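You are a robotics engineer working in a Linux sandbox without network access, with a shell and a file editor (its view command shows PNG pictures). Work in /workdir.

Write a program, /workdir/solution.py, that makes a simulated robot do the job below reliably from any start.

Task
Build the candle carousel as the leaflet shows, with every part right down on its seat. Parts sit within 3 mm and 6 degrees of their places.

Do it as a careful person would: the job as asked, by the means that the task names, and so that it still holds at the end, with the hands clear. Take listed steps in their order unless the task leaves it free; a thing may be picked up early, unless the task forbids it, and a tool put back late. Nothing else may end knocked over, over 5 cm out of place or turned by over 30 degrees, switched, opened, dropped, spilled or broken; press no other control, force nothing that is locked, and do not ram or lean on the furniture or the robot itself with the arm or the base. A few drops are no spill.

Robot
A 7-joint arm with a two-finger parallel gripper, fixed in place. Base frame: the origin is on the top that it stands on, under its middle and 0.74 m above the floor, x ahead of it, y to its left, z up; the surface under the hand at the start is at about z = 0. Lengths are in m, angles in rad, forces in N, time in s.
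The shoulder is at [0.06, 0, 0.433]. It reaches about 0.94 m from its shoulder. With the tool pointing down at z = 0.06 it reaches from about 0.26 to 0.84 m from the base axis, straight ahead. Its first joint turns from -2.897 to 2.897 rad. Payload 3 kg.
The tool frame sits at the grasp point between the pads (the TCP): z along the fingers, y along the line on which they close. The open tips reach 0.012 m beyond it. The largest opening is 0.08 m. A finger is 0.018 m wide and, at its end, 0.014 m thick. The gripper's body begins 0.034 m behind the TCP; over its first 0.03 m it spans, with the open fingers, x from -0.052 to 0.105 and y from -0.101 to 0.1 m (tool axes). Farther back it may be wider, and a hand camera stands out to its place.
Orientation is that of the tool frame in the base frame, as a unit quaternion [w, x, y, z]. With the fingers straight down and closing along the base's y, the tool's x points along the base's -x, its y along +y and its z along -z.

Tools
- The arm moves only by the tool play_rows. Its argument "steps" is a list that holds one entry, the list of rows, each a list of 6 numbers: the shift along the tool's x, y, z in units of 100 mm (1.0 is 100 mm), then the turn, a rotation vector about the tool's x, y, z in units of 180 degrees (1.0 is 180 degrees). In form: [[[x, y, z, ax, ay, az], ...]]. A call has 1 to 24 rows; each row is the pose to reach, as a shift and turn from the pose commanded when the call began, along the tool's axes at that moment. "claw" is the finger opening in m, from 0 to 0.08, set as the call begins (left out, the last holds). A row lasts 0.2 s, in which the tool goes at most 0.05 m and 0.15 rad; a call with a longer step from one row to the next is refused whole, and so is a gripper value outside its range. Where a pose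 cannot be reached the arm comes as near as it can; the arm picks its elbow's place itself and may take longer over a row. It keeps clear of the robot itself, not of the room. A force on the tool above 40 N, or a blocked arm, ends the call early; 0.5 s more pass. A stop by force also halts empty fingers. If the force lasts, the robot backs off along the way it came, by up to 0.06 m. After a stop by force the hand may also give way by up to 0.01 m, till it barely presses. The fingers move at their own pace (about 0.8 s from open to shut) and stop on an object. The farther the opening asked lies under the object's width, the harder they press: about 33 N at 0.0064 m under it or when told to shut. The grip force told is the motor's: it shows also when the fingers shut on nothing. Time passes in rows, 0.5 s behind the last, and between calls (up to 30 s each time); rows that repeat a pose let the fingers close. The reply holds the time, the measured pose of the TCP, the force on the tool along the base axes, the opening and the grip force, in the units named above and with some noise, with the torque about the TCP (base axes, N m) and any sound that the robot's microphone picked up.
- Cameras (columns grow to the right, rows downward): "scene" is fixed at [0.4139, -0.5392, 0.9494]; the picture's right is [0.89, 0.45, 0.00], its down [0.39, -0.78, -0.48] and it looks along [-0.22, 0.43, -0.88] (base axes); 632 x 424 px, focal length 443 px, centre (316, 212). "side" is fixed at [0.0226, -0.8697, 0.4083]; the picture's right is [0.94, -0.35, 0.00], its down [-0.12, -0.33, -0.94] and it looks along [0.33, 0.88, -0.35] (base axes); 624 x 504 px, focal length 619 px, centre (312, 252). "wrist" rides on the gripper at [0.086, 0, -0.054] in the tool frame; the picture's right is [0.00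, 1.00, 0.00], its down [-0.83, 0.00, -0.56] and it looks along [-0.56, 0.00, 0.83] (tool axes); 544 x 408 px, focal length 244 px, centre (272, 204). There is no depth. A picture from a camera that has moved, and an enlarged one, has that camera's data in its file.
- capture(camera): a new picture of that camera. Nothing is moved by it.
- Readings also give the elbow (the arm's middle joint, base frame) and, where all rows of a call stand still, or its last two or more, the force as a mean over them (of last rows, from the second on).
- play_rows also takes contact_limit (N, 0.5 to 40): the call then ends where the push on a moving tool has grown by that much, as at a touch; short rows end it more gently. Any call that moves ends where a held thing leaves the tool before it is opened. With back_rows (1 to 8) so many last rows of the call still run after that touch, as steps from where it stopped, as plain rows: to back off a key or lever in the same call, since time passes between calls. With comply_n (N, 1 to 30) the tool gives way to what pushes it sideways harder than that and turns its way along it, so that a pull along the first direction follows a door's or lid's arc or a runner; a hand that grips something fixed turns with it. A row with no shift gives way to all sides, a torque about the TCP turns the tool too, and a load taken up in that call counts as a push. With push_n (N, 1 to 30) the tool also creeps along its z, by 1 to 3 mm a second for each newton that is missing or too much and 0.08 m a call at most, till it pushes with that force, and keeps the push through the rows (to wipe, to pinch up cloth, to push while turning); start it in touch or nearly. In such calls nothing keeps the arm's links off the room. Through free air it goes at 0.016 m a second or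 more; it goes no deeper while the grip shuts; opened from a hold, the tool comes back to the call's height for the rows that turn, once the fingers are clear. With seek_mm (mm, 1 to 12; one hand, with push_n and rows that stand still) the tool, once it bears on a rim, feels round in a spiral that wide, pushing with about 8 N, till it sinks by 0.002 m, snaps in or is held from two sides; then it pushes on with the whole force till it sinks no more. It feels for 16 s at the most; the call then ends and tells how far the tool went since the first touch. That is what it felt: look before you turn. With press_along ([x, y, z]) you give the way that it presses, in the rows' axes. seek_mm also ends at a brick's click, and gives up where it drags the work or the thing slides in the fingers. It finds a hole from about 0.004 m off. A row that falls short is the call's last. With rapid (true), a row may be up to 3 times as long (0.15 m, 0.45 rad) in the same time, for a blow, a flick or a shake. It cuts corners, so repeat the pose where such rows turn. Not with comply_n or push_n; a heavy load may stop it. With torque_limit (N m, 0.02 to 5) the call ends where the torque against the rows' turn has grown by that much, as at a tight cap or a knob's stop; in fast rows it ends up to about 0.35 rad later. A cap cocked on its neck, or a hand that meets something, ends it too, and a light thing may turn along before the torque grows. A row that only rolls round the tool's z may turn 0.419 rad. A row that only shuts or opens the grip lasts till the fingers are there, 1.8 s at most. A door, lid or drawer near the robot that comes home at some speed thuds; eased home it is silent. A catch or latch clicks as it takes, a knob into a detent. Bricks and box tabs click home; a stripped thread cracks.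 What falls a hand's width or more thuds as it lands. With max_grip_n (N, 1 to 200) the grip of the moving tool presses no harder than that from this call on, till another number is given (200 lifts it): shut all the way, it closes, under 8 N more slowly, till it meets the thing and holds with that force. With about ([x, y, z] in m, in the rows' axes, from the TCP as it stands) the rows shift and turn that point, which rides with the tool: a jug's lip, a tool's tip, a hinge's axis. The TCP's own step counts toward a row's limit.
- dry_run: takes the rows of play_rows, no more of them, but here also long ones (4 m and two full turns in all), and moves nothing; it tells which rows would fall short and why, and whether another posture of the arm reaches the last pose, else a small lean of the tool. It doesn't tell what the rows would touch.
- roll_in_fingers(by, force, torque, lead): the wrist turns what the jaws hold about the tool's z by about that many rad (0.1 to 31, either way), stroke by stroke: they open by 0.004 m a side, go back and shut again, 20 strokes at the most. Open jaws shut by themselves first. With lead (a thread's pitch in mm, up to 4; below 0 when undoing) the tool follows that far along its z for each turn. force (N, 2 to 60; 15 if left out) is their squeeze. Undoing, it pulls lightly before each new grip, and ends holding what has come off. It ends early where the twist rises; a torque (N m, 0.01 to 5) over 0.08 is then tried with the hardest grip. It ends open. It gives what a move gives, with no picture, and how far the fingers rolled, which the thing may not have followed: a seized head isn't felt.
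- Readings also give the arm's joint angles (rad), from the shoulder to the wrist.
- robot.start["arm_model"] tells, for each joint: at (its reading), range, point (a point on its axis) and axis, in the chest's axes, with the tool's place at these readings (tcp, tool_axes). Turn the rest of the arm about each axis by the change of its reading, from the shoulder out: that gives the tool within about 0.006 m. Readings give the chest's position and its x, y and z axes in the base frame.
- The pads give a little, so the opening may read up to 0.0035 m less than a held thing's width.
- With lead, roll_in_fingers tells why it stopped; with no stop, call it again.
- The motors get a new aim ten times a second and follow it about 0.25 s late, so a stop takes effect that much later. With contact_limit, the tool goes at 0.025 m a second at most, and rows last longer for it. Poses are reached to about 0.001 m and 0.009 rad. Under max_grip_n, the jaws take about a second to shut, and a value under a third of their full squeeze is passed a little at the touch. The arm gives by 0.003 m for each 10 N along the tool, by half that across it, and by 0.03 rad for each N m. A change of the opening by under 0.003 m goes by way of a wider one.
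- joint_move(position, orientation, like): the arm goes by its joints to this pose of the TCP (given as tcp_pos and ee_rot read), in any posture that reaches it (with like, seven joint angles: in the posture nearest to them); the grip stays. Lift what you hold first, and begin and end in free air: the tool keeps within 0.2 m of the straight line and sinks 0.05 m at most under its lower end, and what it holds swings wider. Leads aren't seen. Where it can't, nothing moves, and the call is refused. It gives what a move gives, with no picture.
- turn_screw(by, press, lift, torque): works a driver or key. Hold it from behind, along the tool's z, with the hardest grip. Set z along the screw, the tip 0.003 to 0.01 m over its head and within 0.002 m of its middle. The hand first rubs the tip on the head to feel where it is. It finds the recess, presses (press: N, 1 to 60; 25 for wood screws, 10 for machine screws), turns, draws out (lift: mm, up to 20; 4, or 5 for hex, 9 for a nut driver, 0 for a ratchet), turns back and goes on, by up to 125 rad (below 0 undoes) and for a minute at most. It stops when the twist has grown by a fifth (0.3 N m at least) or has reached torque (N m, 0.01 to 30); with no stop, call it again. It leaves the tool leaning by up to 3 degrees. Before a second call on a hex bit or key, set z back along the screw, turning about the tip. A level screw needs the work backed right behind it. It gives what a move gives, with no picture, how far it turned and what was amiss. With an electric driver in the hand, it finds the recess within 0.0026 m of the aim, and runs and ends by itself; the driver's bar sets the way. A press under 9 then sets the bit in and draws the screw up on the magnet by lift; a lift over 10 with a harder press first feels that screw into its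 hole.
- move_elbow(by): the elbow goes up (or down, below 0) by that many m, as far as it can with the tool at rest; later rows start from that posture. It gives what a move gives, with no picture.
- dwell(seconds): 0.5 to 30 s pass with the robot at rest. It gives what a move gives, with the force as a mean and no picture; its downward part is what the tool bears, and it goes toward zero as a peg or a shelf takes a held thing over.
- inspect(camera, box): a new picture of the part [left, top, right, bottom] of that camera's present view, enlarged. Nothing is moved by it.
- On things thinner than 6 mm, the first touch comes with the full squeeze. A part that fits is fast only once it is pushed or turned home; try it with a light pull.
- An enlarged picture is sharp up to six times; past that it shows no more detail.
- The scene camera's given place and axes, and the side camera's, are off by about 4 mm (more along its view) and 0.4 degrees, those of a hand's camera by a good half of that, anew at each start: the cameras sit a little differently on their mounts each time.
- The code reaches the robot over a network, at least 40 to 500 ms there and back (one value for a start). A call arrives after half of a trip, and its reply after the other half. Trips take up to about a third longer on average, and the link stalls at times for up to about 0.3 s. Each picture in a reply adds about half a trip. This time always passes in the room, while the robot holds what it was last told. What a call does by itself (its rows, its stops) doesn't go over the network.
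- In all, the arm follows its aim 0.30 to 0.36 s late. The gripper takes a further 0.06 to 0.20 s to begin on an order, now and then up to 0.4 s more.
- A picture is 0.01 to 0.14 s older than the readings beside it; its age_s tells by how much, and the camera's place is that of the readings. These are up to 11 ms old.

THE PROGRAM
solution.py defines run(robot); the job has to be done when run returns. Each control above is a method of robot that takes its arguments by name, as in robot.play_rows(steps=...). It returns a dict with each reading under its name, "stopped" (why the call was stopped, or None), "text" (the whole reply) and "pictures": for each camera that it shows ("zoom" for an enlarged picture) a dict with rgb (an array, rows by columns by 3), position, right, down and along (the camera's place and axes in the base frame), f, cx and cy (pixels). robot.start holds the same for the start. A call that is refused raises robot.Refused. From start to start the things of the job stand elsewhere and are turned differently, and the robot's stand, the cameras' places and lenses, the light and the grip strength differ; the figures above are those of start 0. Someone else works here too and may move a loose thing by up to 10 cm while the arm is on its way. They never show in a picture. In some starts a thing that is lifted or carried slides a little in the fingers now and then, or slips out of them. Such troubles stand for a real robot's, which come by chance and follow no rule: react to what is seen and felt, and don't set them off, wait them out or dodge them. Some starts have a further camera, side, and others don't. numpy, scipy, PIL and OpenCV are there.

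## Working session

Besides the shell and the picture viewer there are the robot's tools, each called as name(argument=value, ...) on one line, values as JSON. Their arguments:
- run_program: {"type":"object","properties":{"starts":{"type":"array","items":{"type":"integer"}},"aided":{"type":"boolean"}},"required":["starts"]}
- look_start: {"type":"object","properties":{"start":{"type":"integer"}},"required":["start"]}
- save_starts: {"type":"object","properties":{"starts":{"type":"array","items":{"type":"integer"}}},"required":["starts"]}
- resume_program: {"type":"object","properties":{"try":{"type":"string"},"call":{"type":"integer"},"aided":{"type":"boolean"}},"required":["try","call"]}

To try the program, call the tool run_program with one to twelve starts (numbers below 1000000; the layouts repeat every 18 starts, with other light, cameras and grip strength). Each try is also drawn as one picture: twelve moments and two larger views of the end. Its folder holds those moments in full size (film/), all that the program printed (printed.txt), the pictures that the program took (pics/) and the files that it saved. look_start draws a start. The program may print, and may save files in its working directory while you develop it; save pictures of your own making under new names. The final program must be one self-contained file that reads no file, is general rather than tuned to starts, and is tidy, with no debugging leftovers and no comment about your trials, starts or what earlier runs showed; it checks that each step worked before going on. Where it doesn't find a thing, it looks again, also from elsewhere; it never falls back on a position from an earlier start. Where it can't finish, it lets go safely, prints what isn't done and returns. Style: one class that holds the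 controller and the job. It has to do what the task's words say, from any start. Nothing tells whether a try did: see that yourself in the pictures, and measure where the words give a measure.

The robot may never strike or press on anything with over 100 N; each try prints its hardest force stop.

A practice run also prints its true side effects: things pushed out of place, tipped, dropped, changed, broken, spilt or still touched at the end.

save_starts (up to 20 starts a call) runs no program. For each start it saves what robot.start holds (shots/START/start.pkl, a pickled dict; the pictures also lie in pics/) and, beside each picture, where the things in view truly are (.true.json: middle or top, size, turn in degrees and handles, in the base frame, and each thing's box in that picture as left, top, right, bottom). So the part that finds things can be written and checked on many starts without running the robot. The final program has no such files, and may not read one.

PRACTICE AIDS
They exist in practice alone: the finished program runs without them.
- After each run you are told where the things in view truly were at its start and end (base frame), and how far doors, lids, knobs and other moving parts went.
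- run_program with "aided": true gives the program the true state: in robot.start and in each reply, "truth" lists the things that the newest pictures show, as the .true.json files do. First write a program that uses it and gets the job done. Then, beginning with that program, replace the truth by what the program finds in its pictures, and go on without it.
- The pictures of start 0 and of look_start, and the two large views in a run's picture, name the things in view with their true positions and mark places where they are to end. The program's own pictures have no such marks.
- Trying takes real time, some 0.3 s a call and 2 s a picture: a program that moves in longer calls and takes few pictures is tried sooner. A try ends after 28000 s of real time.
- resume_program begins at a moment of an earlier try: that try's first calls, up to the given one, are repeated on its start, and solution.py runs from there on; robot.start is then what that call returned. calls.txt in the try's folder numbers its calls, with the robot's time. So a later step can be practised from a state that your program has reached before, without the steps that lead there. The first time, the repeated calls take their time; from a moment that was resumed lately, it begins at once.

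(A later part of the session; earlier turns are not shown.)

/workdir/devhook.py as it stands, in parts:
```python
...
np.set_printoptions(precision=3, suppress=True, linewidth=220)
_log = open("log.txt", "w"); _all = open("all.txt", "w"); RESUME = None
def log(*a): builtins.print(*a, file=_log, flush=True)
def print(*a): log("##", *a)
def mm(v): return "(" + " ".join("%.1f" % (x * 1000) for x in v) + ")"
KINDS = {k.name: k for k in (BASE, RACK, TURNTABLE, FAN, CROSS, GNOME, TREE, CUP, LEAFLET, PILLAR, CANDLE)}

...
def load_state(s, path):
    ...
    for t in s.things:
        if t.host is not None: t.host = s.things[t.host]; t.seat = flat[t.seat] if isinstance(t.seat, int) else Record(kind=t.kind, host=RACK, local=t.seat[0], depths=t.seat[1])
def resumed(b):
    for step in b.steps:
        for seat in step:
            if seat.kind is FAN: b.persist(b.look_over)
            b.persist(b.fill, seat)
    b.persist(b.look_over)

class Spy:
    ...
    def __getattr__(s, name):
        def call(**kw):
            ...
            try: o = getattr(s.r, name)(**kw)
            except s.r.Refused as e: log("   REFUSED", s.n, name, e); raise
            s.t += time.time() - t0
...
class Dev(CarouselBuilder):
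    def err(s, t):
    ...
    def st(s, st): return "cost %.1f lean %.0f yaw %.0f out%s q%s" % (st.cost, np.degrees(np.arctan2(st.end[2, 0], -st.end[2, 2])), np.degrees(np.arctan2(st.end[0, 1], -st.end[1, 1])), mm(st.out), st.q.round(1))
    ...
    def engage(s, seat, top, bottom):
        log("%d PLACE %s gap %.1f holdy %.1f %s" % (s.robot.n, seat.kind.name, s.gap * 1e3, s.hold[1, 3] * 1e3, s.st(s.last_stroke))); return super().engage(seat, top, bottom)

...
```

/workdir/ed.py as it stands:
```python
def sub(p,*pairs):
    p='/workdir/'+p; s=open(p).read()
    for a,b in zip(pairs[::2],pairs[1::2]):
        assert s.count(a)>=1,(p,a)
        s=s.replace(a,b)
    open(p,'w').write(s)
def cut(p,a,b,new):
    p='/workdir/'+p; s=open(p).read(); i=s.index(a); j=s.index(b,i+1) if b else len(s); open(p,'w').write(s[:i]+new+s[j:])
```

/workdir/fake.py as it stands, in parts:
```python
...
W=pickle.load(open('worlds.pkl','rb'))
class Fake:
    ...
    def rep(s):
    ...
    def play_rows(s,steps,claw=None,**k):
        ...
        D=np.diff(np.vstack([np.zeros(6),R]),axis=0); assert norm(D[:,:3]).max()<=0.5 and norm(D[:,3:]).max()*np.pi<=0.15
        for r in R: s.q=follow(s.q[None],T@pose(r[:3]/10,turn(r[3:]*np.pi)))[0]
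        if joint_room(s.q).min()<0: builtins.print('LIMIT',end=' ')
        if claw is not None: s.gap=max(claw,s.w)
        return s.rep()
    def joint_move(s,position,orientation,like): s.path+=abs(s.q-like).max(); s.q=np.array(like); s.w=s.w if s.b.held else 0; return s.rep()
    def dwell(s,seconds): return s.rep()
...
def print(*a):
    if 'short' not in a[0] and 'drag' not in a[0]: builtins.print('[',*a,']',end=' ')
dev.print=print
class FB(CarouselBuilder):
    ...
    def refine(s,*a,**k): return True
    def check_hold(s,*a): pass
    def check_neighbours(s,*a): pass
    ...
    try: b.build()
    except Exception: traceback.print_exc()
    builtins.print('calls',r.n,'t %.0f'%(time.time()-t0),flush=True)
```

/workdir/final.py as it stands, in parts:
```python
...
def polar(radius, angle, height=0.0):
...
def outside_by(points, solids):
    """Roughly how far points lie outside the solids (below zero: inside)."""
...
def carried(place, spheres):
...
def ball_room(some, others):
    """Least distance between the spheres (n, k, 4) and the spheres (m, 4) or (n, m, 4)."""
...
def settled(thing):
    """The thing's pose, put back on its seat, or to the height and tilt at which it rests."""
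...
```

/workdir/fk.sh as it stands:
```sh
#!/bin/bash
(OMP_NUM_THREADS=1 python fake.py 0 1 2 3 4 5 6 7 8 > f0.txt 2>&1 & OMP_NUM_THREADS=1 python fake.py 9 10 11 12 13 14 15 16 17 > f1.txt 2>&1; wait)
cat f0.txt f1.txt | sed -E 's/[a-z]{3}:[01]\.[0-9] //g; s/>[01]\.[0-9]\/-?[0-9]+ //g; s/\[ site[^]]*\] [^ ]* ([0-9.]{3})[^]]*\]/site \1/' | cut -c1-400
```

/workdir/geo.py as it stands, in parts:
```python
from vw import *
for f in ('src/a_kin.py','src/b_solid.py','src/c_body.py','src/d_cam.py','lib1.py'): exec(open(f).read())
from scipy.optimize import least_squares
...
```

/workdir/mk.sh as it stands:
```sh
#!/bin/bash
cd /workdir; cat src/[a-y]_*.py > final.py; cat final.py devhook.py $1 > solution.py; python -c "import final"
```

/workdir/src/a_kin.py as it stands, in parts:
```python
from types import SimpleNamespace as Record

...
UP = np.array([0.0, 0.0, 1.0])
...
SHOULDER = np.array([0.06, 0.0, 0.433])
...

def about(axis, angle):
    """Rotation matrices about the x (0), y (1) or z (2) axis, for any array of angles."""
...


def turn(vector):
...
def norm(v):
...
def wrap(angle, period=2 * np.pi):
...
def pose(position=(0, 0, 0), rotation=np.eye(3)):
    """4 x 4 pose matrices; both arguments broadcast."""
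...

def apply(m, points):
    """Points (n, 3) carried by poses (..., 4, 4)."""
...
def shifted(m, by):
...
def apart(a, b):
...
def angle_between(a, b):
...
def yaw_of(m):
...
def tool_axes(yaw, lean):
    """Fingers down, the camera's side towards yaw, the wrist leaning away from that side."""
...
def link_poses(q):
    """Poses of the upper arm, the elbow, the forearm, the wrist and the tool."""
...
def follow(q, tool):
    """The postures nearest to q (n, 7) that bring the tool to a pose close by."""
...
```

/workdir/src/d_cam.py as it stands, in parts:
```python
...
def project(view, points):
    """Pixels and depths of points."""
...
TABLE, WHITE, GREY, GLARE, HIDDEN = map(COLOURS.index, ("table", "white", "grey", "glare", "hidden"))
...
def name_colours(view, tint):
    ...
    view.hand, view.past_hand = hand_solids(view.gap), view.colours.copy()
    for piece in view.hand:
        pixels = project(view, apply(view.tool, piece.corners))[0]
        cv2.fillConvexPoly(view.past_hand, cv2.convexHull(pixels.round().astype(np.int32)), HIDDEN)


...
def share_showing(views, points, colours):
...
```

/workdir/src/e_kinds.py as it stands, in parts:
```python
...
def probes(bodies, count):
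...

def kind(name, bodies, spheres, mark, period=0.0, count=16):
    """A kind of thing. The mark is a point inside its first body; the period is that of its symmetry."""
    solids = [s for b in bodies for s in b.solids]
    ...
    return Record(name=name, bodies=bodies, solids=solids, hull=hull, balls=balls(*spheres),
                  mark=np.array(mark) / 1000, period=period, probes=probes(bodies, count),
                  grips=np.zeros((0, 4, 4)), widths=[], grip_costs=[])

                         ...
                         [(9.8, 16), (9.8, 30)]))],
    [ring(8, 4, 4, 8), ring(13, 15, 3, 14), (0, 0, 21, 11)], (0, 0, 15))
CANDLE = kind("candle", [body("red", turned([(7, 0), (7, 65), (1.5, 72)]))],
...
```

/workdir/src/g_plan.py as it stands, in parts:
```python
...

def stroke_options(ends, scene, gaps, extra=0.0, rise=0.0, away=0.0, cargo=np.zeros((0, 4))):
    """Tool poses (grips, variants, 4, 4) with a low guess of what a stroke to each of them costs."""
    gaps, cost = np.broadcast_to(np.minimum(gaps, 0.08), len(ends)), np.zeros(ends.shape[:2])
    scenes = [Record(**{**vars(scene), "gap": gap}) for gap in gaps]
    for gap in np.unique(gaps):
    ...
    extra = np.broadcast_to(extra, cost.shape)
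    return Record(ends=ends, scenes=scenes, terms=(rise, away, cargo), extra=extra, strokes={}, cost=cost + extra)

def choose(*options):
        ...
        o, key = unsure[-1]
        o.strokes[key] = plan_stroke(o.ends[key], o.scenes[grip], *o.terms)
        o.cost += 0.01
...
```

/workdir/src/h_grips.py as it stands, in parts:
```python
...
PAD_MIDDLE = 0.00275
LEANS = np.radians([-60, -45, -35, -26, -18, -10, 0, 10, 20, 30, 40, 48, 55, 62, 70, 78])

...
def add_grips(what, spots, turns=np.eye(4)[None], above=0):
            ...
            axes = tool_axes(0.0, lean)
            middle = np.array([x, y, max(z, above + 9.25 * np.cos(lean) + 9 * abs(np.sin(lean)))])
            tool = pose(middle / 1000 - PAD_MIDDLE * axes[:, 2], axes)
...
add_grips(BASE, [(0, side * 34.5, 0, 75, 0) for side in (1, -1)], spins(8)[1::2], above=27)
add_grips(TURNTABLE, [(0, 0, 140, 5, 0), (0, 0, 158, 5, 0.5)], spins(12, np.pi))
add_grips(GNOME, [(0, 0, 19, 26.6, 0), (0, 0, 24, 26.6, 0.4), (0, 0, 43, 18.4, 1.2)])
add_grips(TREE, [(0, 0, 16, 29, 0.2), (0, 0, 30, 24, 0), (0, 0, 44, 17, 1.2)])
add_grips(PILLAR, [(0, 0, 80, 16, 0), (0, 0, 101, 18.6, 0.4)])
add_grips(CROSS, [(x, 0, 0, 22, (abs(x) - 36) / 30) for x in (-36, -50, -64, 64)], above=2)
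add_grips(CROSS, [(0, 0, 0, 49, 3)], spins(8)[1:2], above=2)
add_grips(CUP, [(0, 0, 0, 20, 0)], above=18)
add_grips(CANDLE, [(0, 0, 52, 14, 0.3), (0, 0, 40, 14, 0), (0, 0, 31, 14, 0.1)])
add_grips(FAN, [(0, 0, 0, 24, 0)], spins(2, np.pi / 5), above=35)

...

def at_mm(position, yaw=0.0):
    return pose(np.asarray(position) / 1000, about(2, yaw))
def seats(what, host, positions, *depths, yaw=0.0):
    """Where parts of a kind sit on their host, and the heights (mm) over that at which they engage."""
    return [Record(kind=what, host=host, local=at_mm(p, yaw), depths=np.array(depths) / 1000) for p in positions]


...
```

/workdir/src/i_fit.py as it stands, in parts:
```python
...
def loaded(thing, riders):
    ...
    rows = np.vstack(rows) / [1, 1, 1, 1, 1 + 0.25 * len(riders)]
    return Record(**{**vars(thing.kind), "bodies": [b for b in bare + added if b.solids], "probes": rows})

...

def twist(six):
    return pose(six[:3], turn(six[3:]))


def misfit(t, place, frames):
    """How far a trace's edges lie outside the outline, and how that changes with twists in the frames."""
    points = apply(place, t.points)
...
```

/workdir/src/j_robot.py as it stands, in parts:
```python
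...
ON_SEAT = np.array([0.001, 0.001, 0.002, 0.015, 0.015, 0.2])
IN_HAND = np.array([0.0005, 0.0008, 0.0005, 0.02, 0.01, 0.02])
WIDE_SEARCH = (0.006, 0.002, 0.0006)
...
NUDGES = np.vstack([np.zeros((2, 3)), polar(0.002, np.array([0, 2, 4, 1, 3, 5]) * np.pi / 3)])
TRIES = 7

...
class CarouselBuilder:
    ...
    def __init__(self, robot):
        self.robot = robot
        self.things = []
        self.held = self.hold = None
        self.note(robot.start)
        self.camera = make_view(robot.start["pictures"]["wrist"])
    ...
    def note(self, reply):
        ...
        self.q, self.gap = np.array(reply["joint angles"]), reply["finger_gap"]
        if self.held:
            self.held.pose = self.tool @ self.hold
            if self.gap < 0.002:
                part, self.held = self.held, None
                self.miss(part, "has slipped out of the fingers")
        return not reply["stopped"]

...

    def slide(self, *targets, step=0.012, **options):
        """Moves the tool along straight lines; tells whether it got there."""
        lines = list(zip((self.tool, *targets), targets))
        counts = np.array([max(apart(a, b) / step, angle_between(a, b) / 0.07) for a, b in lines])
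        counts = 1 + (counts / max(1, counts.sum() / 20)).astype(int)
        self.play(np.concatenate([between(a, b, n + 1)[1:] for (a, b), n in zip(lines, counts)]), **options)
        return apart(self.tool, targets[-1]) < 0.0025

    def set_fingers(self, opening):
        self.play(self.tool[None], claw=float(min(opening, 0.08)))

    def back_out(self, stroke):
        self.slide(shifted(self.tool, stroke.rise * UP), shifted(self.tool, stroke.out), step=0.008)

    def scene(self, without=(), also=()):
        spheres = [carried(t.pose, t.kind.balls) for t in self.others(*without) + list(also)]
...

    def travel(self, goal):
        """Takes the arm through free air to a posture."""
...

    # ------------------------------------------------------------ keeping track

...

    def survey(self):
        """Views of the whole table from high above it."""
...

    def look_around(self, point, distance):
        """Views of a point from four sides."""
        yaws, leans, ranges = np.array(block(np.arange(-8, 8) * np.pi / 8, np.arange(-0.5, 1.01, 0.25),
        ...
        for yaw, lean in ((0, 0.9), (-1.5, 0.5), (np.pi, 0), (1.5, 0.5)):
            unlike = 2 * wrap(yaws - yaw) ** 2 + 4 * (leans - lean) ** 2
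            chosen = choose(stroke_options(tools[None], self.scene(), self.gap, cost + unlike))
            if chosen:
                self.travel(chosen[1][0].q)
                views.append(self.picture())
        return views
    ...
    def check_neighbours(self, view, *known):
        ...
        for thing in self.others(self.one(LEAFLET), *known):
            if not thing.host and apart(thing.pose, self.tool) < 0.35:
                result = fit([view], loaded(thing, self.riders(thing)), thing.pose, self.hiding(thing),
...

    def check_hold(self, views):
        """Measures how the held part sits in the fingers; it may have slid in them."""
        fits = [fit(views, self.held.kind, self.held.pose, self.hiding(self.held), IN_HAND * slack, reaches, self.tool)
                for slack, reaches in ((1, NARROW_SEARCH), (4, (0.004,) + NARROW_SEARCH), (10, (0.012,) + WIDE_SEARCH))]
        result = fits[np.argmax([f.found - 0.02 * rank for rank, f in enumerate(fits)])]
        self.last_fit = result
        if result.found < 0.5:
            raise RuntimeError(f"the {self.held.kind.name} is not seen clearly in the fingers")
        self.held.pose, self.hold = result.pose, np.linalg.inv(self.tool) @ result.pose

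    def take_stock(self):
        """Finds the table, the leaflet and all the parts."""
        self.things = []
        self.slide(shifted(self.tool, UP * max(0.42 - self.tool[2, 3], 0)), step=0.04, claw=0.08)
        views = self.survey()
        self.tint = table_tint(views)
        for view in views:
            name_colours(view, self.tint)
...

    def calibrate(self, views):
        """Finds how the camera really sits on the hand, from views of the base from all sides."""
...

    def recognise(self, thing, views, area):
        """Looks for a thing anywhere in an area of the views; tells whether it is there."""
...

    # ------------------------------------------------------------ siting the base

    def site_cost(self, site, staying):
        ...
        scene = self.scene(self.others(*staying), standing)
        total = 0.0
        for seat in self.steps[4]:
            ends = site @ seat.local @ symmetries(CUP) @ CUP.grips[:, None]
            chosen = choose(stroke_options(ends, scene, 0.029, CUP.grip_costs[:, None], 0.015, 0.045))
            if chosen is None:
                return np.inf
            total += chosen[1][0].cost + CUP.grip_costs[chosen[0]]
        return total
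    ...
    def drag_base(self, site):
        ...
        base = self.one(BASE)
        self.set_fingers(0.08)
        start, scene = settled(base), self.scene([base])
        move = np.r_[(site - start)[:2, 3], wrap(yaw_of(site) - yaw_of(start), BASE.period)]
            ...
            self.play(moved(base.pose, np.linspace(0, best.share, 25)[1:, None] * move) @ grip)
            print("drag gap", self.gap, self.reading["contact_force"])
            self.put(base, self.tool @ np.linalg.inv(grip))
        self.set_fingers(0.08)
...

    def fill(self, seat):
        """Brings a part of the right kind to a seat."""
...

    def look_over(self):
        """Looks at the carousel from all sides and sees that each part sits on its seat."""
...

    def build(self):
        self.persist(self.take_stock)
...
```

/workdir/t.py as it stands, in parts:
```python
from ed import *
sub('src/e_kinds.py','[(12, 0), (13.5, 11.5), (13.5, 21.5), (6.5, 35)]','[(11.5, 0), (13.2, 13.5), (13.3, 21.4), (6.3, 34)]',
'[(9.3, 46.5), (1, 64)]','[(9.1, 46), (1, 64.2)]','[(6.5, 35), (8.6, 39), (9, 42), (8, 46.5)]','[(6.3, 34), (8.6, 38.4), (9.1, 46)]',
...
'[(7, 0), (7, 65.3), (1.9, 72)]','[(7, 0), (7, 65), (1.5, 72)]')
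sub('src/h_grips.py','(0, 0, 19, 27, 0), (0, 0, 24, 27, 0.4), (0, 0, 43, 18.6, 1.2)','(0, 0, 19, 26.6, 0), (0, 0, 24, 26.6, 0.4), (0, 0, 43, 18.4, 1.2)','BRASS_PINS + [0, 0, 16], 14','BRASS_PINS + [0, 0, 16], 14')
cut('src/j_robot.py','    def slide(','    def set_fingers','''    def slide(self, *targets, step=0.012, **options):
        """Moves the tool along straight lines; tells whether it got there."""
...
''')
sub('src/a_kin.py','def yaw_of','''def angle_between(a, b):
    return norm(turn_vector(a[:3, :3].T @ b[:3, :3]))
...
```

```bash
cd /workdir && cp -r src src_018 && cat > e1.py <<'EOF'
from ed import *
sub('src/a_kin.py','''def apply(m, points):''','''def twist(six):
    """Poses from shifts and rotation vectors."""
    return pose(six[..., :3], turn(six[..., 3:]))


def apply(m, points):''',
'''from types import''','''from contextlib import suppress
from types import''',
'''def about(axis, angle):''','''def changed(record, **fields):
    return Record(**{**vars(record), **fields})


def about(axis, angle):''')
cut('src/i_fit.py','def twist(six)','def misfit','')
sub('src/i_fit.py','''Record(**{**vars(thing.kind), "bodies": [b for b in bare + added if b.solids], "probes": rows})''','''changed(thing.kind, bodies=[b for b in bare + added if b.solids], probes=rows)''')
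sub('src/g_plan.py','''Record(**{**vars(scene), "gap": gap})''','changed(scene, gap=gap)')
sub('src/d_cam.py','''    for piece in view.hand:
        pixels = project(view, apply(view.tool, piece.corners))[0]
        cv2.fillConvexPoly(view.past_hand, cv2.convexHull(pixels.round().astype(np.int32)), HIDDEN)
''','''    blank_out(view, view.hand, view.tool)


def blank_out(view, solids, place):
    for s in solids:
        pixels = np.clip(project(view, apply(place, s.corners))[0], -30000, 30000)
        cv2.fillConvexPoly(view.past_hand, cv2.convexHull(pixels.round().astype(np.int32)), HIDDEN)
''')
sub('src/e_kinds.py','''probes=probes(bodies, count),
                  grips=np.zeros((0, 4, 4)), widths=[], grip_costs=[])''','''probes=probes(bodies, count),
                  tilts=np.radians(tilts), grips=np.zeros((0, 4, 4)), widths=[], grip_costs=[])''',
'''period=0.0, count=16):
    """A kind of thing. The mark is a point inside its first body; the period is that of its symmetry."""''',
'''period=0.0, count=16, tilts=(0,)):
    """A kind of thing.

    The mark is a point inside its first body, the period is that of its symmetry,
    and the tilts are those at which it can be laid on the table.
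    """''',
'''(0, 0, 21, 11)], (0, 0, 15))''','''(0, 0, 21, 11)], (0, 0, 15), tilts=(0, 75, 113))''')
open('/workdir/src/f_find.py','a').write('''

def without_known(view, things, what):
    """A copy of a view that tells nothing where known things might be taken for a thing of this kind."""
    view, colours = changed(view, past_hand=view.past_hand.copy()), [b.colour for b in what.bodies if b.weight]
    for thing in things:
        for part in thing.kind.bodies:
            if part.colour in colours or thing.kind is LEAFLET:
                ahead = [s for s in part.solids if project(view, apply(thing.pose, s.corners))[1].min() > 0.01]
                blank_out(view, ahead, thing.pose)
    return view


def skin_probes(what, count=50):
    """Points inside the bodies of a kind, and points just outside them."""
    low, high = what.hull.corners.min(0) - 0.008, what.hull.corners.max(0) + 0.008
    points, rows = np.random.default_rng(0).uniform(low, high, (20000, 3)), []
    bodies = [b for b in what.bodies if b.weight >= 1]
    for b in bodies:
        depth, weight = outside_by(points, b.solids), b.weight / sum(other.weight for other in bodies)
        rows += [probe_rows(points[depth < 0][:count], b.colour, weight),
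                 probe_rows(points[abs(depth - 0.005) < 0.003][:count], b.colour, -0.6 * weight)]
    return np.vstack(rows)


def agreement(views, points, colours):
    """How well several views agree that the points have the colours."""
    share, seen = share_showing(views, points, colours)
    return ((share * seen + 0.2) / (seen + 0.5)) ** 2


def search_fallen(views, what, area, count):
    """The likeliest places of a kind of thing that may lie in any way, also on other things, best first."""
    random, step = np.random.default_rng(0), np.clip(what.hull.radius / 10, 0.004, 0.012)
    layers = [plane_grid(*area, step, k * step).reshape(-1, 3) for k in range(1, 21)]
    sure = np.concatenate([agreement(views, layer, what.bodies[0].colour) for layer in layers])
    seeds = np.vstack(layers)[sure >= 0.7 * sure.max()]
    yaw, tilt, spin = random.uniform(0, 1, (3, 120))
    axes = about(2, 2 * np.pi * yaw) @ about(1, np.pi * tilt ** 1.3) @ about(2, 2 * np.pi * spin)
    tries, skin = pose(random.choice(seeds, (120, 40)), axes[:, None]) @ pose(-what.mark), skin_probes(what)
    for spread in np.geomspace(1.5 * step, 0.0005, 20):
        scores = agreement(views, apply(tries, skin[:, :3]), skin[:, 3].astype(int)) @ skin[:, 4]
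        rank = np.argsort(-scores.max(1))[:max(len(scores) * 7 // 8, 30)]
        places, scores = tries[rank, scores[rank].argmax(1)], scores[rank].max(1)
        moves = np.vstack([np.zeros(6), random.normal(0, spread, (15, 6)) / np.repeat([2, what.hull.radius], 3)])
        tries = places[:, None] @ pose(what.hull.middle) @ twist(moves) @ pose(-what.hull.middle)
    found = []
    for place, score in zip(places, scores):
        if all(apart(place, f.pose) > 0.015 or place[:3, 2] @ f.pose[:3, 2] < 0.95 for f in found):
            found.append(Record(score=score, pose=place))
    return found[:count]
''')
sub('src/h_grips.py',
'LEANS = np.radians([-60, -45, -35, -26, -18, -10, 0, 10, 20, 30, 40, 48, 55, 62, 70, 78])',
'LEANS = np.radians([-60, -52, -45, -35, -26, -18, -10, 0, 10, 20, 30, 40, 48, 55, 62, 70, 78, *range(84, 300, 8)])',
'9.25 * np.cos(lean)','9.25 * abs(np.cos(lean))',
'''add_grips(CUP, [(0, 0, 0, 20, 0)], above=18)
''','''add_grips(CUP, [(0, 0, 0, 20, 0)], above=18)
add_grips(CUP, [(0, 0, 0.5, 23.6, 2)], above=-20)
''',
'add_grips(TURNTABLE, [(0, 0, 140, 5, 0), (0, 0, 158, 5, 0.5)]','add_grips(TURNTABLE, [(0, 0, 140, 5, 0), (0, 0, 158, 5, 0.5), (0, 0, 80, 13.6, 2)]',
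'(0, 0, 101, 18.6, 0.4)]','(0, 0, 101, 18.6, 0.4), (0, 0, 55, 16, 1.5)]',
'''def at_mm(''','''def usable_grips(part):
    """The grips that come at a part from above, each raised so that the fingers do not reach below the part."""
    what = part.kind
    ends = part.pose @ symmetries(what) @ what.grips[:, None]
    up = ends[np.arange(len(ends)), ends[..., 2, 2].argmin(1), 2]
    tips = up[:, 3] + 0.012 * up[:, 2] - 0.009 * abs(up[:, 0])
    lift = np.maximum(apply(part.pose, what.hull.corners)[:, 2].min(initial=np.inf).clip(0) + 0.0015 - tips, 0)
    keep = (up[:, 2] < -0.15) & (lift < 0.007)
    return (what.grips @ pose(lift[:, None] * up[:, :3]))[keep], what.widths[keep], what.grip_costs[keep]


def at_mm(''',
'''    return [Record(kind=what, host=host, local=at_mm(p, yaw), depths=np.array(depths) / 1000) for p in positions]
''','''    return [Record(kind=what, host=host, local=at_mm(p, yaw), turns=symmetries(what), depths=np.array(depths) / 1000)
            for p in positions]


def table_seat(part, position):
    """A seat on the table for a part: upright, or at least more nearly so than it is."""
    turns = [symmetries(part.kind)]
    for tilt in part.kind.tilts[1:]:
        if np.cos(tilt + 0.2) > part.rest[2, 2]:
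            lying = pose(rotation=about(1, tilt))
            lying[2, 3] = -apply(lying, part.kind.hull.corners)[:, 2].min()
            turns += [spins(12) @ lying @ flip for flip in spins(2)]
    return Record(kind=part.kind, host=None, local=pose(position), turns=np.concatenate(turns), depths=np.array([0.002]))
''')
EOF
python e1.py && cat > e2.py <<'EOF'
from ed import *
J='src/j_robot.py'
sub(J,'''IN_HAND =''','''ANYHOW = np.array([0.005, 0.005, 0.005, 0.2, 0.2, 0.2])
IN_HAND =''','TRIES = 7','TRIES = 10',
'''        self.held = self.hold = None
''','''        self.held = self.hold = self.destination = self.stroke = None
        self.random, self.setbacks = np.random.default_rng(0), 0
''')
cut(J,'    def slide(','    def set_fingers','''    def slide(self, *targets, step=0.012, **options):
        """Moves the tool along straight lines, and makes up for a small miss; tells whether it got there."""
        lines, goal = list(zip((self.tool, *targets), targets)), targets[-1]
        counts = np.array([max(apart(a, b) / step, angle_between(a, b) / 0.07) for a, b in lines])
        counts = 1 + (counts / max(1, counts.sum() / 20)).astype(int)
        tools = np.concatenate([between(a, b, n + 1)[1:] for (a, b), n in zip(lines, counts)])
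        if self.play(tools, **options) and 0.0015 < apart(self.tool, goal) < 0.008:
            self.play(between(self.tool, goal, 3)[1:], **options)
        return apart(self.tool, goal) < 0.003

''')
cut(J,'    def back_out(','    def scene(','''    def back_out(self):
        """Takes the hand back into free air along the stroke that it is on."""
        if self.stroke:
            end = self.stroke.end[:3, 3]
            rise = max(end[2] + self.stroke.rise - self.tool[2, 3], 0)
            self.slide(shifted(self.tool, rise * UP), pose(end + self.stroke.out, self.tool[:3, :3]), step=0.008)
            self.stroke = None

''')
cut(J,'    def travel(','    # ------------------------------------------------------------ keeping','''    def swing(self, start, goal):
        """Takes the arm straight from one posture to another, in shorter moves if it must."""
        tool, middle = link_poses(goal)[4], (start + goal) / 2
        orientation = np.roll(Rotation.from_matrix(tool[:3, :3]).as_quat(), 1)
        try:
            self.note(self.robot.joint_move(position=tool[:3, 3].tolist(), orientation=orientation.tolist(),
                                            like=goal.tolist()))
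        except self.robot.Refused:
            if abs(goal - start).max() > 0.25:
                self.swing(start, middle)
                self.swing(middle, goal)
            else:
                self.slide(link_poses(middle)[4], tool, contact_limit=8)
        if self.reading["stopped"]:
            raise RuntimeError(f"the arm was stopped on its way ({self.reading['stopped']})")

    def travel(self, goal):
        """Takes the arm through free air to a posture."""
        route = plan_route(self.q, goal, self.scene(), self.hold[:3, 2] if self.held else None)
        if route is None:
            raise RuntimeError("the arm finds no free way")
        route = route[:1] + [q for a, b in zip(route, route[1:]) for q in legs(a, b)]
        for a, b in zip(route, route[1:]):
            self.swing(a, b)

    def whim(self, *shape):
        """Costs by chance, which grow with each setback, so that what has failed is next tried otherwise."""
        return self.random.uniform(0, 0.7 * max(self.setbacks - 1, 0), shape)

''')
cut(J,'    def survey(','    def look_around(','''    def go_high(self, radius, angle, lean):
        """Takes the hand high above the table; tells whether it can be there."""
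        tool = pose(SHOULDER * [1, 1, 0] + polar(radius, angle, 0.42), tool_axes(angle + np.pi, lean))
        cost, q = plan_postures(tool[None], self.scene())
        if np.isfinite(cost):
            self.travel(q)
        return np.isfinite(cost)

    def survey(self):
        """Views of the whole table from high above it; after setbacks, from other places."""
        rounds = (0.36, 0.4, (15, 90, 60, 30, 0, -30, -60, -90)), (0.5, 0.2, (-50, 20, 55))
        return [self.picture() for radius, lean, angles in rounds for angle in np.radians(angles)
                if self.go_high(radius, angle + wrap(0.2 * self.setbacks, 0.52), lean)]

''')
sub(J,'''    def look_around(self, point, distance):
        """Views of a point from four sides."""''','''    def look_around(self, point, distance, close_up=None):
        """Views of a point from four sides, enlarged around the points of a close-up if there are any."""''',
'''unlike = 2 * wrap(yaws - yaw) ** 2''','''unlike = 2 * wrap(yaws - yaw) ** 2 + self.whim(len(yaws))''',
'''                self.travel(chosen[1][0].q)
                views.append(self.picture())''','''                self.travel(chosen[1][0].q)
                views.append(self.picture(close_up))''',
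'if not thing.host and apart(thing.pose, self.tool) < 0.35','if not thing.host and not thing.lost and apart(thing.pose, self.tool) < 0.35')
cut(J,'    def check_hold(','    def take_stock(','''    def check_hold(self, views):
        """Measures how the held part sits in the fingers, where it may have slid; tells whether it is seen there."""
        def attempt(sunk, slack, reaches):
            return fit(views, part.kind, shifted(part.pose, -sunk * UP), self.hiding(part), IN_HAND * slack,
                       reaches, self.tool)

        part = self.held
        fits = [attempt(0, 1, NARROW_SEARCH), attempt(0, 4, (0.004, *NARROW_SEARCH)), attempt(0, 10, (0.012, *WIDE_SEARCH))]
        if max(f.found for f in fits) < 0.85:
            fits += [attempt(sunk, 6, WIDE_SEARCH) for sunk in np.arange(0.008, min(part.kind.hull.radius, 0.06), 0.008)]
        result = fits[np.argmax([f.found - 0.02 * min(rank, 3) for rank, f in enumerate(fits)])]
        self.last_fit = result
        if result.found > 0.5:
            part.pose, self.hold = result.pose, np.linalg.inv(self.tool) @ result.pose
        return result.found > 0.5

''')
cut(J,'    def recognise(','    # ------------------------------------------------------------ siting','''    def guesses(self, thing, views, area):
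        """Where a lost thing may be in an area of the views, standing or fallen."""
        what = loaded(thing, self.riders(thing))
        found = search(views, what, area, lambda points: self.vacant(points, thing), rest=pose(self.level * UP))[:2]
        if thing.kind not in (BASE, RACK):
            found += search_fallen([without_known(v, self.hiding(thing), thing.kind) for v in views], thing.kind, area, 6)
        return [f.pose for f in sorted(found, key=lambda f: -f.score) if f.score > 0.2]

    def recognise(self, thing, middle):
        """Takes a close look at where a lost thing seems to be; tells whether it is there."""
        what, size = loaded(thing, self.riders(thing)), thing.kind.hull.radius
        views = self.look_around(middle, 0.18 + size, middle + 1.2 * size * np.vstack([np.eye(3), -np.eye(3)]))
        if thing.host and self.refine(thing, views, least=0.7):
            return True
        fits = [fit(views, what, place, self.hiding(thing), ANYHOW, (0.006, *WIDE_SEARCH))
                for place in self.guesses(thing, views, middle[:2] + [[-size], [size]])]
        best = max(fits, key=lambda f: f.found * min(f.visible / 80, 1) + 0.01 * f.pose[2, 2], default=None)
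        self.last_fit = best
        if not best or best.found < 0.65 or best.visible < 80:
            return False
        place = best.pose
        if place[2, 2] > 0.997 and abs(place[2, 3] - self.level) < 0.003:
            place = pose([*place[:2, 3], self.level], about(2, yaw_of(place)))
        if what.period:
            alike = place @ symmetries(what)
            place = alike[np.einsum("nij,ij->n", alike[:, :3, :3], thing.pose[:3, :3]).argmax()]
        else:
            place = place @ pose(rotation=about(2, np.arctan2(place[2, 1], place[2, 0])))
        self.put(thing, place)
        thing.host, thing.seat, thing.rest = None, None, place
        return True

    def find_again(self, thing):
        """Looks for a lost thing around its last place, then all over the table."""
        last, tried = middle_of(thing.kind, thing.pose), []
        views = self.look_around(last, 0.32)
        if thing.host and self.refine(thing, views, least=0.75):
            return
        for area in (np.clip(last[:2] + [[-0.2], [0.2]], *self.extent), self.extent):
            if area is self.extent:
                views += self.survey()
            for place in self.guesses(thing, views, area)[:4]:
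                middle = middle_of(thing.kind, place)
                if all(norm(middle - other) > thing.kind.hull.radius for other in tried):
                    tried.append(middle)
                    if self.recognise(thing, middle):
                        return
        raise RuntimeError(f"the {thing.kind.name} is nowhere to be seen")

    # ------------------------------------------------------------ picking and placing

    def adopt(self, stroke, end, what):
        """Begins a stroke whose end has been measured anew, if that is still near the planned one."""
        if apart(end, stroke.end) > 0.009 or angle_between(end, stroke.end) > 0.15:
            raise RuntimeError(f"the {what.name} is otherwise than the move was planned for")
        self.stroke = changed(stroke, end=end)

    def reach_for(self, thing, stroke, opening):
        """Brings the open fingers round a thing."""
        grip = np.linalg.inv(thing.pose) @ stroke.end
        self.set_fingers(opening)
        self.travel(stroke.q)
        views = self.look_at(thing)
        self.locate(thing, views)
        self.check_neighbours(views[0], thing, thing.host)
        end = thing.pose @ grip
        self.adopt(stroke, end, thing.kind)
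        if not self.slide(shifted(end, stroke.out), shifted(end, stroke.rise * UP), end, contact_limit=5):
            self.miss(thing, "was not reached")
        if self.refine(thing, [self.picture()], least=0.4) is False or apart(thing.pose @ grip, end) > 0.004:
            self.miss(thing, "is not between the fingers")

    def pick(self, part, stroke, width):
        self.reach_for(part, stroke, width + 0.014)
        self.set_fingers(0)
        if abs(self.gap + 0.001 - width) > 0.003:
            self.set_fingers(max(self.gap, width) + 0.014)
            self.miss(part, "was not caught by the fingers")
        self.held, self.hold = part, np.linalg.inv(self.tool) @ part.pose
        part.host, part.seat, part.rest = None, None, part.pose
        self.back_out()

    def seat_pose(self, seat):
        return self.one(seat.host).pose @ seat.local if seat.host else seat.local

    def seat_options(self, seat, grips, scene, widths):
        place, away = self.seat_pose(seat), 0.02 if seat.depths[0] > 0.02 else 0.045
        cost = 6 * (1 - seat.turns[:, 2, 2]) + self.whim(len(seat.turns))
        return stroke_options(place @ seat.turns @ grips[:, None], scene, widths + 0.01, cost,
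                              seat.depths[0] + HOVER, away, carried(place @ seat.turns, seat.kind.balls))

    def plan_fetch(self, part, seat, without=()):
        """The stroke and the width of a grip on a part that suits the seat too, or None."""
        what, scene = part.kind, self.scene([part, *without])
        grips, widths, costs = usable_grips(part)
        if not len(grips):
            return None
        alike, lift = part.pose @ symmetries(what), 0.008 + (part.seat.depths[0] if part.seat else 0.01)
        taking = stroke_options(alike @ grips[:, None], scene, widths + 0.014,
                                (costs + self.whim(len(costs)))[:, None] + self.whim(len(alike)),
                                lift, 0.04, carried(alike, what.balls))
        chosen = choose(taking, self.seat_options(seat, grips, scene, widths))
        return chosen and (chosen[1][0], widths[chosen[0]])

    def bring(self, part, seat):
        """Takes a part to a seat; tells whether there is a grip for that."""
        plan = self.plan_fetch(part, seat)
        if plan:
            self.destination = seat
            self.pick(part, *plan)
            self.place(seat)
        return bool(plan)

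    def aligned(self, seat):
        """The tool pose at which the held part sits on the seat."""
        return self.seat_pose(seat) @ np.linalg.inv(self.hold)

    def sight(self, seat):
        """Looks at the held part and at what it is to sit on."""
        views = self.look_at(self.held)
        if not self.check_hold(views) and seat.host:
            raise RuntimeError(f"the {self.held.kind.name} is not seen clearly in the fingers")
        if seat.host:
            self.locate(self.one(BASE), views)
        if seat.host is TURNTABLE:
            self.refine(self.one(TURNTABLE), views, least=0.7)
        return views[0]

    def engage(self, seat, top, bottom):
        """Slides the held part from one height over its seat down to another; tells whether it went."""
        force, beyond = (6, 0.002) if bottom else (12, 0.008)
        for nudge in NUDGES:
            self.slide(shifted(self.aligned(seat), (top + HOVER) * UP), contact_limit=8)
            self.sight(seat)
            self.stroke.end = end = shifted(self.aligned(seat), nudge)
            self.slide(shifted(end, (top + 0.003) * UP), shifted(end, (bottom - beyond) * UP),
                       step=0.002, contact_limit=force)
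            short = (self.tool - end)[2, 3] - bottom
            print("   short %.1f" % (short * 1000), self.reading["contact_force"])
            if -0.0065 < short < 0.0025:
                return True
        return False

    def place(self, seat):
        """Sets the held part right down on a seat, lets go, and sees that it sits there."""
        part = self.held
        chosen = choose(self.seat_options(seat, np.linalg.inv(self.hold)[None], self.scene(), self.gap))
        if not chosen:
            raise RuntimeError(f"the {part.kind.name} cannot be set down as it is held")
        stroke = chosen[1][0]
        aim = changed(seat, local=seat.local @ np.linalg.inv(self.seat_pose(seat)) @ stroke.end @ self.hold)
        self.travel(stroke.q)
        self.check_neighbours(self.sight(aim), self.one(BASE))
        self.adopt(stroke, self.aligned(aim), part.kind)
        bottoms = [*(seat.depths[1:] + HOVER + 0.002), 0]
        if not seat.host:
            self.slide(shifted(self.stroke.end, stroke.rise * UP), shifted(self.stroke.end, -0.006 * UP),
                       step=0.003, contact_limit=3)
        elif not all(self.engage(aim, top, bottom) for top, bottom in zip(seat.depths, bottoms)):
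            raise RuntimeError(f"the {part.kind.name} does not go down on its seat")
        self.held, part.pose = None, self.seat_pose(aim)
        part.host, part.seat, part.rest = seat.host and self.one(seat.host), seat.host and seat, part.pose
        self.set_fingers(self.gap + 0.01)
        self.back_out()
        self.locate(part, self.look_at(part))

    def free_spot(self, thing, avoid=()):
        """A seat on the open table, within easy reach and near a thing."""
        spots = plane_grid(self.extent[0] + 0.1, self.extent[1] - 0.15, 0.02, self.level).reshape(-1, 3)
        spots = spots[(abs(norm((spots - SHOULDER)[:, :2]) - 0.43) < 0.13) & self.vacant(spots, thing)]
        size = norm(thing.kind.hull.corners[:, :2]).max()
        room = ball_room(np.c_[spots, np.full(len(spots), size)][:, None], self.scene([thing], avoid).balls)
        cost = tightness(room, 0.01, 0.1) + 2 * norm(spots - thing.pose[:3, 3]) + 0.3 * self.whim(len(spots))
        return table_seat(thing, spots[cost.argmin()])

    def set_aside(self, part, avoid=()):
        if not self.bring(part, self.free_spot(part, avoid)):
            raise RuntimeError(f"the fingers cannot get at the {part.kind.name}")

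''')
sub(J,'''            ends = site @ seat.local @ symmetries(CUP) @ CUP.grips[:, None]
            chosen = choose(stroke_options(ends, scene, 0.029, CUP.grip_costs[:, None], 0.015, 0.045))''',
'''            ends = site @ seat.local @ seat.turns @ grips[:, None]
            chosen = choose(stroke_options(ends, scene, widths + 0.009, costs[:, None], 0.015, 0.045))''',
'''        total = 0.0
''','''        total, (grips, widths, costs) = 0.0, usable_grips(make_thing(CUP, np.eye(4)))
''','CUP.grip_costs[chosen[0]]','costs[chosen[0]]',
'''        self.set_fingers(0.08)
        self.back_out(best)''','''        self.stroke.end = self.tool
        self.set_fingers(0.08)
        self.back_out()''',
'''            if self.held:
                self.set_aside(self.held, [make_thing(BASE, site)])
''','',
'''            print("drag gap", self.gap, self.reading["contact_force"])
''','')
cut(J,'    def fill(','    def look_over(','''    def filled(self, seat):
        return any(t.seat is seat and not t.lost for t in self.things)

    def fallen(self, part):
        return not part.host and (part.pose[2, 2] < 0.99 or part.pose[2, 3] > self.level + 0.005)

    def fill(self, seat):
        """Brings a part of the right kind to a seat. A fallen one is taken first, or else stood up."""
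        for _ in range(8):
            if self.filled(seat):
                return
            parts = sorted((t for t in self.loose_parts() if t.kind is seat.kind),
                           key=lambda t: apart(t.pose, self.one(BASE).pose) - self.fallen(t))
            if not any(self.bring(part, seat) or (self.fallen(part) and self.bring(part, self.free_spot(part)))
                       for part in parts):
                self.make_room(parts[0], seat)
        raise RuntimeError(f"there is no room for the hand around the {seat.kind.name}")

    def recover(self):
        """After a mishap, frees the hand, finds what is lost and sets down what is held."""
        self.note(self.robot.dwell(seconds=1))
        self.back_out()
        lost = [t for t in self.things if t.lost]
        if self.held and (self.setbacks % 3 == 0 or (lost and self.held.kind is FAN)):
            self.place(self.free_spot(self.held))
        if lost and not self.held:
            self.set_fingers(0.04)
        for thing in lost:
            self.find_again(thing)
            thing.lost = False
        if self.held:
            self.place(self.destination)

    def persist(self, action, *arguments):
        """Carries an action out, and tries again after mishaps."""
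        for self.setbacks in range(TRIES):
            try:
                if self.setbacks:
                    self.recover()
                return action(*arguments)
            except (RuntimeError, self.robot.Refused) as mishap:
                print(f"Trying again: {mishap}.")
        raise RuntimeError("too many mishaps in a row")

''')
cut(J,'    def build(',None,'''    def open_seats(self):
        return [seat for step in self.steps for seat in step if not self.filled(seat)]

    def assemble(self):
        """Fills the seats in the leaflet's order, and again those whose parts are found astray."""
        for _ in range(3):
            for seat in self.open_seats():
                if seat.kind is FAN:
                    self.persist(self.look_over)
                if seat is self.open_seats()[0]:
                    self.persist(self.fill, seat)
            self.persist(self.look_over)
            if not self.open_seats():
                return

    def withdraw(self):
        """Sets down what is still held and takes the hand clear."""
        with suppress(RuntimeError, self.robot.Refused):
            self.back_out()
            if self.held:
                self.place(self.free_spot(self.held))
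        with suppress(RuntimeError, self.robot.Refused):
            if self.held:
                above = self.tool
                self.slide(shifted(above, -above[2, 3] * UP), contact_limit=3)
                self.held = None
                self.set_fingers(self.gap + 0.014)
                self.slide(shifted(above, 0.05 * UP))
            any(self.go_high(0.36, angle, 0.0) for angle in (-1.0, 1.0, 0.0))

    def build(self):
        try:
            self.persist(self.take_stock)
            self.persist(self.set_base, self.choose_site())
            self.assemble()
        except RuntimeError as reason:
            print(f"Giving up: {reason}.")
        finally:
            self.withdraw()
        missing = ", ".join(seat.kind.name for seat in self.open_seats())
        print(f"Not done: {missing}." if missing else "The carousel is built.")


def run(robot):
    CarouselBuilder(robot).build()
''')
sub('src/g_plan.py','''away=0.0, cargo=np.zeros((0, 4))):
    """Tool poses (grips, variants, 4, 4) with a low guess of what a stroke to each of them costs."""''','''away=0.0, cargo=np.zeros((0, 4))):
    """Tool poses (grips, variants, 4, 4) with a low guess of what a stroke to each of them costs."""
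    cargo = np.broadcast_to(cargo, ends.shape[1:2] + cargo.shape[-2:])''',
'''terms=(rise, away, cargo), extra=extra, strokes={}, cost=cost + extra)''','''rise=rise, away=away, cargo=cargo, extra=extra, strokes={},
                  cost=cost + extra)''','*o.terms)','o.rise, o.away, o.cargo[key[1]])')
EOF
python e2.py && ./mk.sh
```

```text
(no output)
```

```bash
cd /workdir && cat > e3.py <<'EOF'
from ed import *
J='src/j_robot.py'
sub(J,'''                part, self.held = self.held, None
''','''                part, self.held = self.held, None
                part.pose = settled(part)
''','except (RuntimeError, self.robot.Refused) as mishap','except self.mishaps as mishap','suppress(RuntimeError, self.robot.Refused)','suppress(*self.mishaps)',
'except RuntimeError as reason','except self.mishaps as reason',
'''        self.robot = robot
''','''        self.robot, self.mishaps = robot, (RuntimeError, ValueError, robot.Refused)
''')
sub('fake.py','''        for r in R: s.q=follow(s.q[None],T@pose(r[:3]/10,turn(r[3:]*np.pi)))[0]
''','''        for r in R:
            G=T@pose(r[:3]/10,turn(r[3:]*np.pi))
            if 'contact_limit' in k and s.b.held and G[2,3]<s.b.stroke.end[2,3]-0.002: return {**s.rep(),'stopped':'contact'}
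            s.q=follow(s.q[None],G)[0]
''','def check_hold(s,*a): pass','def check_hold(s,*a): return True\n    def adopt(s,st,*a): s.last_stroke=st; super().adopt(st,*a)',
'traceback.print_exc()','builtins.print(traceback.format_exc()[-300:])',"'short' not in a[0] and","'short' not in a[0] and 'built' not in a[0] and")
sub('devhook.py','s.st(s.last_stroke)','s.st(s.stroke)','log("   REFUSED", s.n, name, e)','log("   REFUSED", s.n, name, e, np.round(kw.get("like", []), 2), np.round(kw.get("position", []), 3)); s.n -= 1',
'''    for step in b.steps:
        for seat in step:
            if seat.kind is FAN: b.persist(b.look_over)
            b.persist(b.fill, seat)
    b.persist(b.look_over)
''','''    b.assemble(); b.withdraw()
''','Record(kind=t.kind, host=RACK, local','Record(kind=t.kind, host=RACK, turns=symmetries(t.kind), local',
'''    def calibrate(s''','''    def guesses(s, t, views, area):
        t0 = time.time(); g = super().guesses(t, views, area)
        log("   %d guesses %s views %s %.0fs" % (s.robot.n, t.kind.name, [v.n for v in views][:4], time.time() - t0), [mm(middle_of(t.kind, p)) + " %.0f" % np.degrees(np.arccos(min(p[2, 2], 1))) for p in g[:3]]); return g
    def recognise(s, t, middle):
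        ok = super().recognise(t, middle); r = s.last_fit
        log("   %d EVENT recognise %s %s" % (s.robot.n, t.kind.name, ok), r and "%.2f/%d z%.0f tilt %.0f" % (r.found, r.visible, middle_of(t.kind, r.pose)[2] * 1e3, np.degrees(np.arccos(min(r.pose[2, 2], 1)))), s.err(t)); return ok
    drop = None; drops = 0; dice = np.random.default_rng(SEED)
    def pick(s, part, *a):
        super().pick(part, *a); s.drop = None
        if s.drops < MAXDROPS and not s.setbacks and s.dice.random() < PDROP.get(part.kind.name, 0): s.drop = s.dice.choice(PHASES)
    def let_drop(s):
        log("   %d EVENT drop %s %s at %s" % (s.robot.n, s.held.kind.name, s.drop, mm(s.held.pose[:3, 3]))); s.drop = None; s.drops += 1
        d = polar(0.004, s.dice.uniform(0, 7)); g = s.gap
        T = np.array([shifted(s.tool, k * d) for k in (1, 2, 3)]); h, s.held = s.held, None
        s.play(T, claw=g + 0.012); s.held = h; s.set_fingers(0)
    def swing(s, a, b):
        if s.held and s.drop == "way" and s.dice.random() < 0.6:
            super().swing(a, a + s.dice.uniform(0.05, 0.95) * (b - a)); s.let_drop()
        super().swing(a, b)
    def sight(s, seat):
        if s.drop == "way" or s.drop == "near" or (s.drop == "hover" and s.stroke): s.let_drop()
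        return super().sight(seat)
    def calibrate(s''','RESUME = None','RESUME = None; PDROP = {}; MAXDROPS = 3; SEED = None; PHASES = ["way", "way", "way", "near", "hover"]',
'def print(*a): log("##", *a)','''def print(*a):
    log("##", *a)
    if a[0].startswith(("Giving", "Not done", "The car")): builtins.print(a[0][:90])''')
EOF
python e3.py && ./mk.sh && time ./fk.sh
```

```text
0 site 1.6 calls 408 t 12
1 site 1.9 cro:3.8 (T3) calls 430 t 17
2 site 1.8 >2.3/-10 calls 401 t 10
3 site 2.3 calls 446 t 15
4 site 2.2 calls 409 t 13
5 site 1.7 calls 442 t 13
6 site 2.1 calls 424 t 12
7 site 1.4 calls 403 t 9
8 site 3.9 calls 443 t 16
9 site 1.8 gno:3.9 >2.3/20 calls 432 t 13
10 site 3.2 calls 403 t 14
11 site 3.5 calls 440 t 14
12 site 3.7 >2.5/55 calls 420 t 12
13 site 1.2 >0.2/-18(L5) cup:3.5 >2.5/55 calls 402 t 9
14 site 3.5 >2.9/-10 calls 405 t 13
15 site 2.6 >2.5/55 calls 422 t 13
16 site 4.4 >2.0/-18 calls 406 t 13
17 site 0.7 cup:2.7 calls 407 t 9
real	1m59.086s
user	3m46.045s
sys	0m1.741s
```

```bash
cd /workdir && cat > fake2.py <<'EOF'
from fake import *
import fake
def rests(what):
    r=np.random.default_rng(0); c=what.hull.corners; p=r.uniform(c.min(0),c.max(0),(60000,3)); g=p[outside_by(p,what.solids)<0].mean(0)*[0,0,1]
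    t=np.radians(np.arange(0,181)); h=np.array([-((c-g)@about(1,a).T)[:,2].min() for a in t]); H=np.r_[h[1],h,h[-2]]
    return [k for k in range(181) if H[k+1]<H[k] and H[k+1]<H[k+2]]
RE={k.name:rests(k) for k in (CUP,GNOME,TREE,PILLAR,CANDLE,TURNTABLE,FAN,CROSS)}
RE['fan wheel']=[a for a in RE['fan wheel'] if a<60]; RE['top cross']=[0]; RE['pillar']=RE['pillar'][1:2]; RE['candle']=RE['candle'][1:2]
for k in ('gnome','fir tree','turntable'): RE[k]=[a for a in RE[k] if 10<a<150]
class FD(FB):
    def pick(s,part,*a):
        p0=part.pose; super().pick(part,*a)
        if s.setbacks or not s.destination.host or s.r.random()>0.4: return
        what=part.kind; s.held=None; goal=s.seat_pose(s.destination)
        for _ in range(300):
            tilt=s.r.choice(RE[what.name]); T=pose(rotation=about(2,s.r.uniform(0,7))@about(1,np.radians(tilt)))
            xy=p0[:3,3]+min(s.r.uniform(0,1.3),1)*(goal-p0)[:3,3]+s.r.normal(0,0.04,3)
            T=shifted(T,(xy-middle_of(what,T))*[1,1,0]); on=norm((middle_of(what,T)-s.one(BASE).pose[:3,3])[:2])<0.1
            T[2,3]=-apply(T,what.hull.corners)[:,2].min()+0.023*on
            if ball_room(carried(T,what.balls)[None],s.scene([part]).balls)[0]>-0.003: break
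        part.pose=part.rest=T; s.drops.append((what.name,tilt,on)); builtins.print('\n  DROP',what.name,tilt,'base' if on else '',T[:2,3].round(2),end=' ')
        raise RuntimeError('x')
    def persist(s,*a):
        st=[(t,dict(vars(t))) for t in s.things]; n=len(s.drops)
        try: return super().persist(*a)
        except RuntimeError:
            builtins.print('FAILED',end=' '); pickle.dump(([(t.kind.name,t.pose) for t in s.things],s.extent),open('ff_%d_%d.pkl'%(s.i,n),'wb'))
            for t,v in st: vars(t).update(v)
            s.held=None; s.setbacks=1; return a[0](*a[1:])
def print(*a):
    if 'Giving' in a[0] or ('Trying' in a[0] and b.setbacks==1): builtins.print('[',*a,']',end=' ')
dev.print=print; dev.TRIES=4
if __name__=='__main__':
  builtins.print(RE)
  for i in map(int,sys.argv[1:]):
    t0=time.time(); r=Fake(i); b=FD(r); r.b=b; b.w=W[i]; b.i=i; b.r=np.random.default_rng(i); b.drops=[]; builtins.print(i,end=' ')
    try: b.build()
    except Exception: builtins.print(traceback.format_exc()[-300:])
    builtins.print('calls',r.n,'t %.0f'%(time.time()-t0),flush=True)
EOF
cat > fk2.sh <<'EOF'
#!/bin/bash
(OMP_NUM_THREADS=1 python fake2.py 0 1 2 3 4 5 > f0.txt 2>&1 & OMP_NUM_THREADS=1 python fake2.py 9 10 11 12 13 14 > f1.txt 2>&1; wait)
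head -1 f0.txt; echo drops $(cat f0.txt f1.txt | grep -c DROP); cat f0.txt f1.txt | grep -E "FAILED|Error" | sed -E 's/FAILED.*//' | cut -c1-200
EOF
chmod +x fk2.sh; time ./fk2.sh
```

```text
{'candle cup': [0, 75, 113, 180], 'gnome': [99], 'fir tree': [99], 'pillar': [91], 'candle': [90], 'turntable': [106], 'fan wheel': [0], 'top cross': [0]}
drops 58
  DROP candle 90  [0.2  0.29] can:4.2 >0.4/62 [ Trying again: the hand cannot bring the candle to its seat. ] 
  DROP gnome 99  [0.37 0.26] [ Trying again: the hand cannot bring the gnome to its seat. ] 
  DROP candle 90  [0.45 0.2 ] [ Trying again: the hand cannot bring the candle to its seat. ] 
  DROP pillar 91  [0.41 0.26] [ Trying again: the hand cannot bring the pillar to its seat. ] 
  DROP candle cup 75 base [0.45 0.07] [ Trying again: the hand cannot bring the candle cup to its seat. ] 
  DROP pillar 91  [0.22 0.2 ] [ Trying again: the hand cannot bring the pillar to its seat. ] 
  DROP pillar 91  [0.44 0.22] [ Trying again: the hand cannot bring the pillar to its seat. ] 
  DROP candle cup 75  [ 0.39 -0.16] [ Trying again: the hand cannot bring the candle cup to its seat. ] 
  DROP candle 90  [0.29 0.24] can:0.0 >0.2/62 [ Trying again: the hand cannot bring the candle to its seat. ] 
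  DROP gnome 99  [0.53 0.13] [ Trying again: the hand cannot bring the gnome to its seat. ] 
  DROP candle 90  [0.28 0.07] [ Trying again: the hand cannot bring the candle to its seat. ] 
  DROP candle cup 180  [ 0.28 -0.05] cup:1.8 >0.1/43 cup:0.8 >0.0/17 cup:0.4 >0.1/70 [ Trying again: the hand cannot bring the candle cup to its seat. ] 
  DROP gnome 99  [0.22 0.05] [ Trying again: the hand cannot bring the gnome to its seat. ] 
  DROP pillar 91  [0.38 0.15] pil:0.0 >0.0/40 [ Trying again: the hand cannot bring the pillar to its seat. ] 
  DROP pillar 91 base [0.15 0.35] pil:0.0 >0.0/40 [ Trying again: the hand cannot bring the pillar to its seat. ] 
  DROP gnome 99 base [0.29 0.19] [ Trying again: the hand cannot bring the gnome to its seat. ] 
  DROP pillar 91 base [ 0.33 -0.07] [ Trying again: the hand cannot bring the pillar to its seat. ] 
  DROP candle 90  [0.25 0.29] can:3.3 >1.2/92 [ Trying again: the hand cannot bring the candle to its seat. ] 
real	3m13.180s
user	6m16.689s
sys	0m1.350s
```

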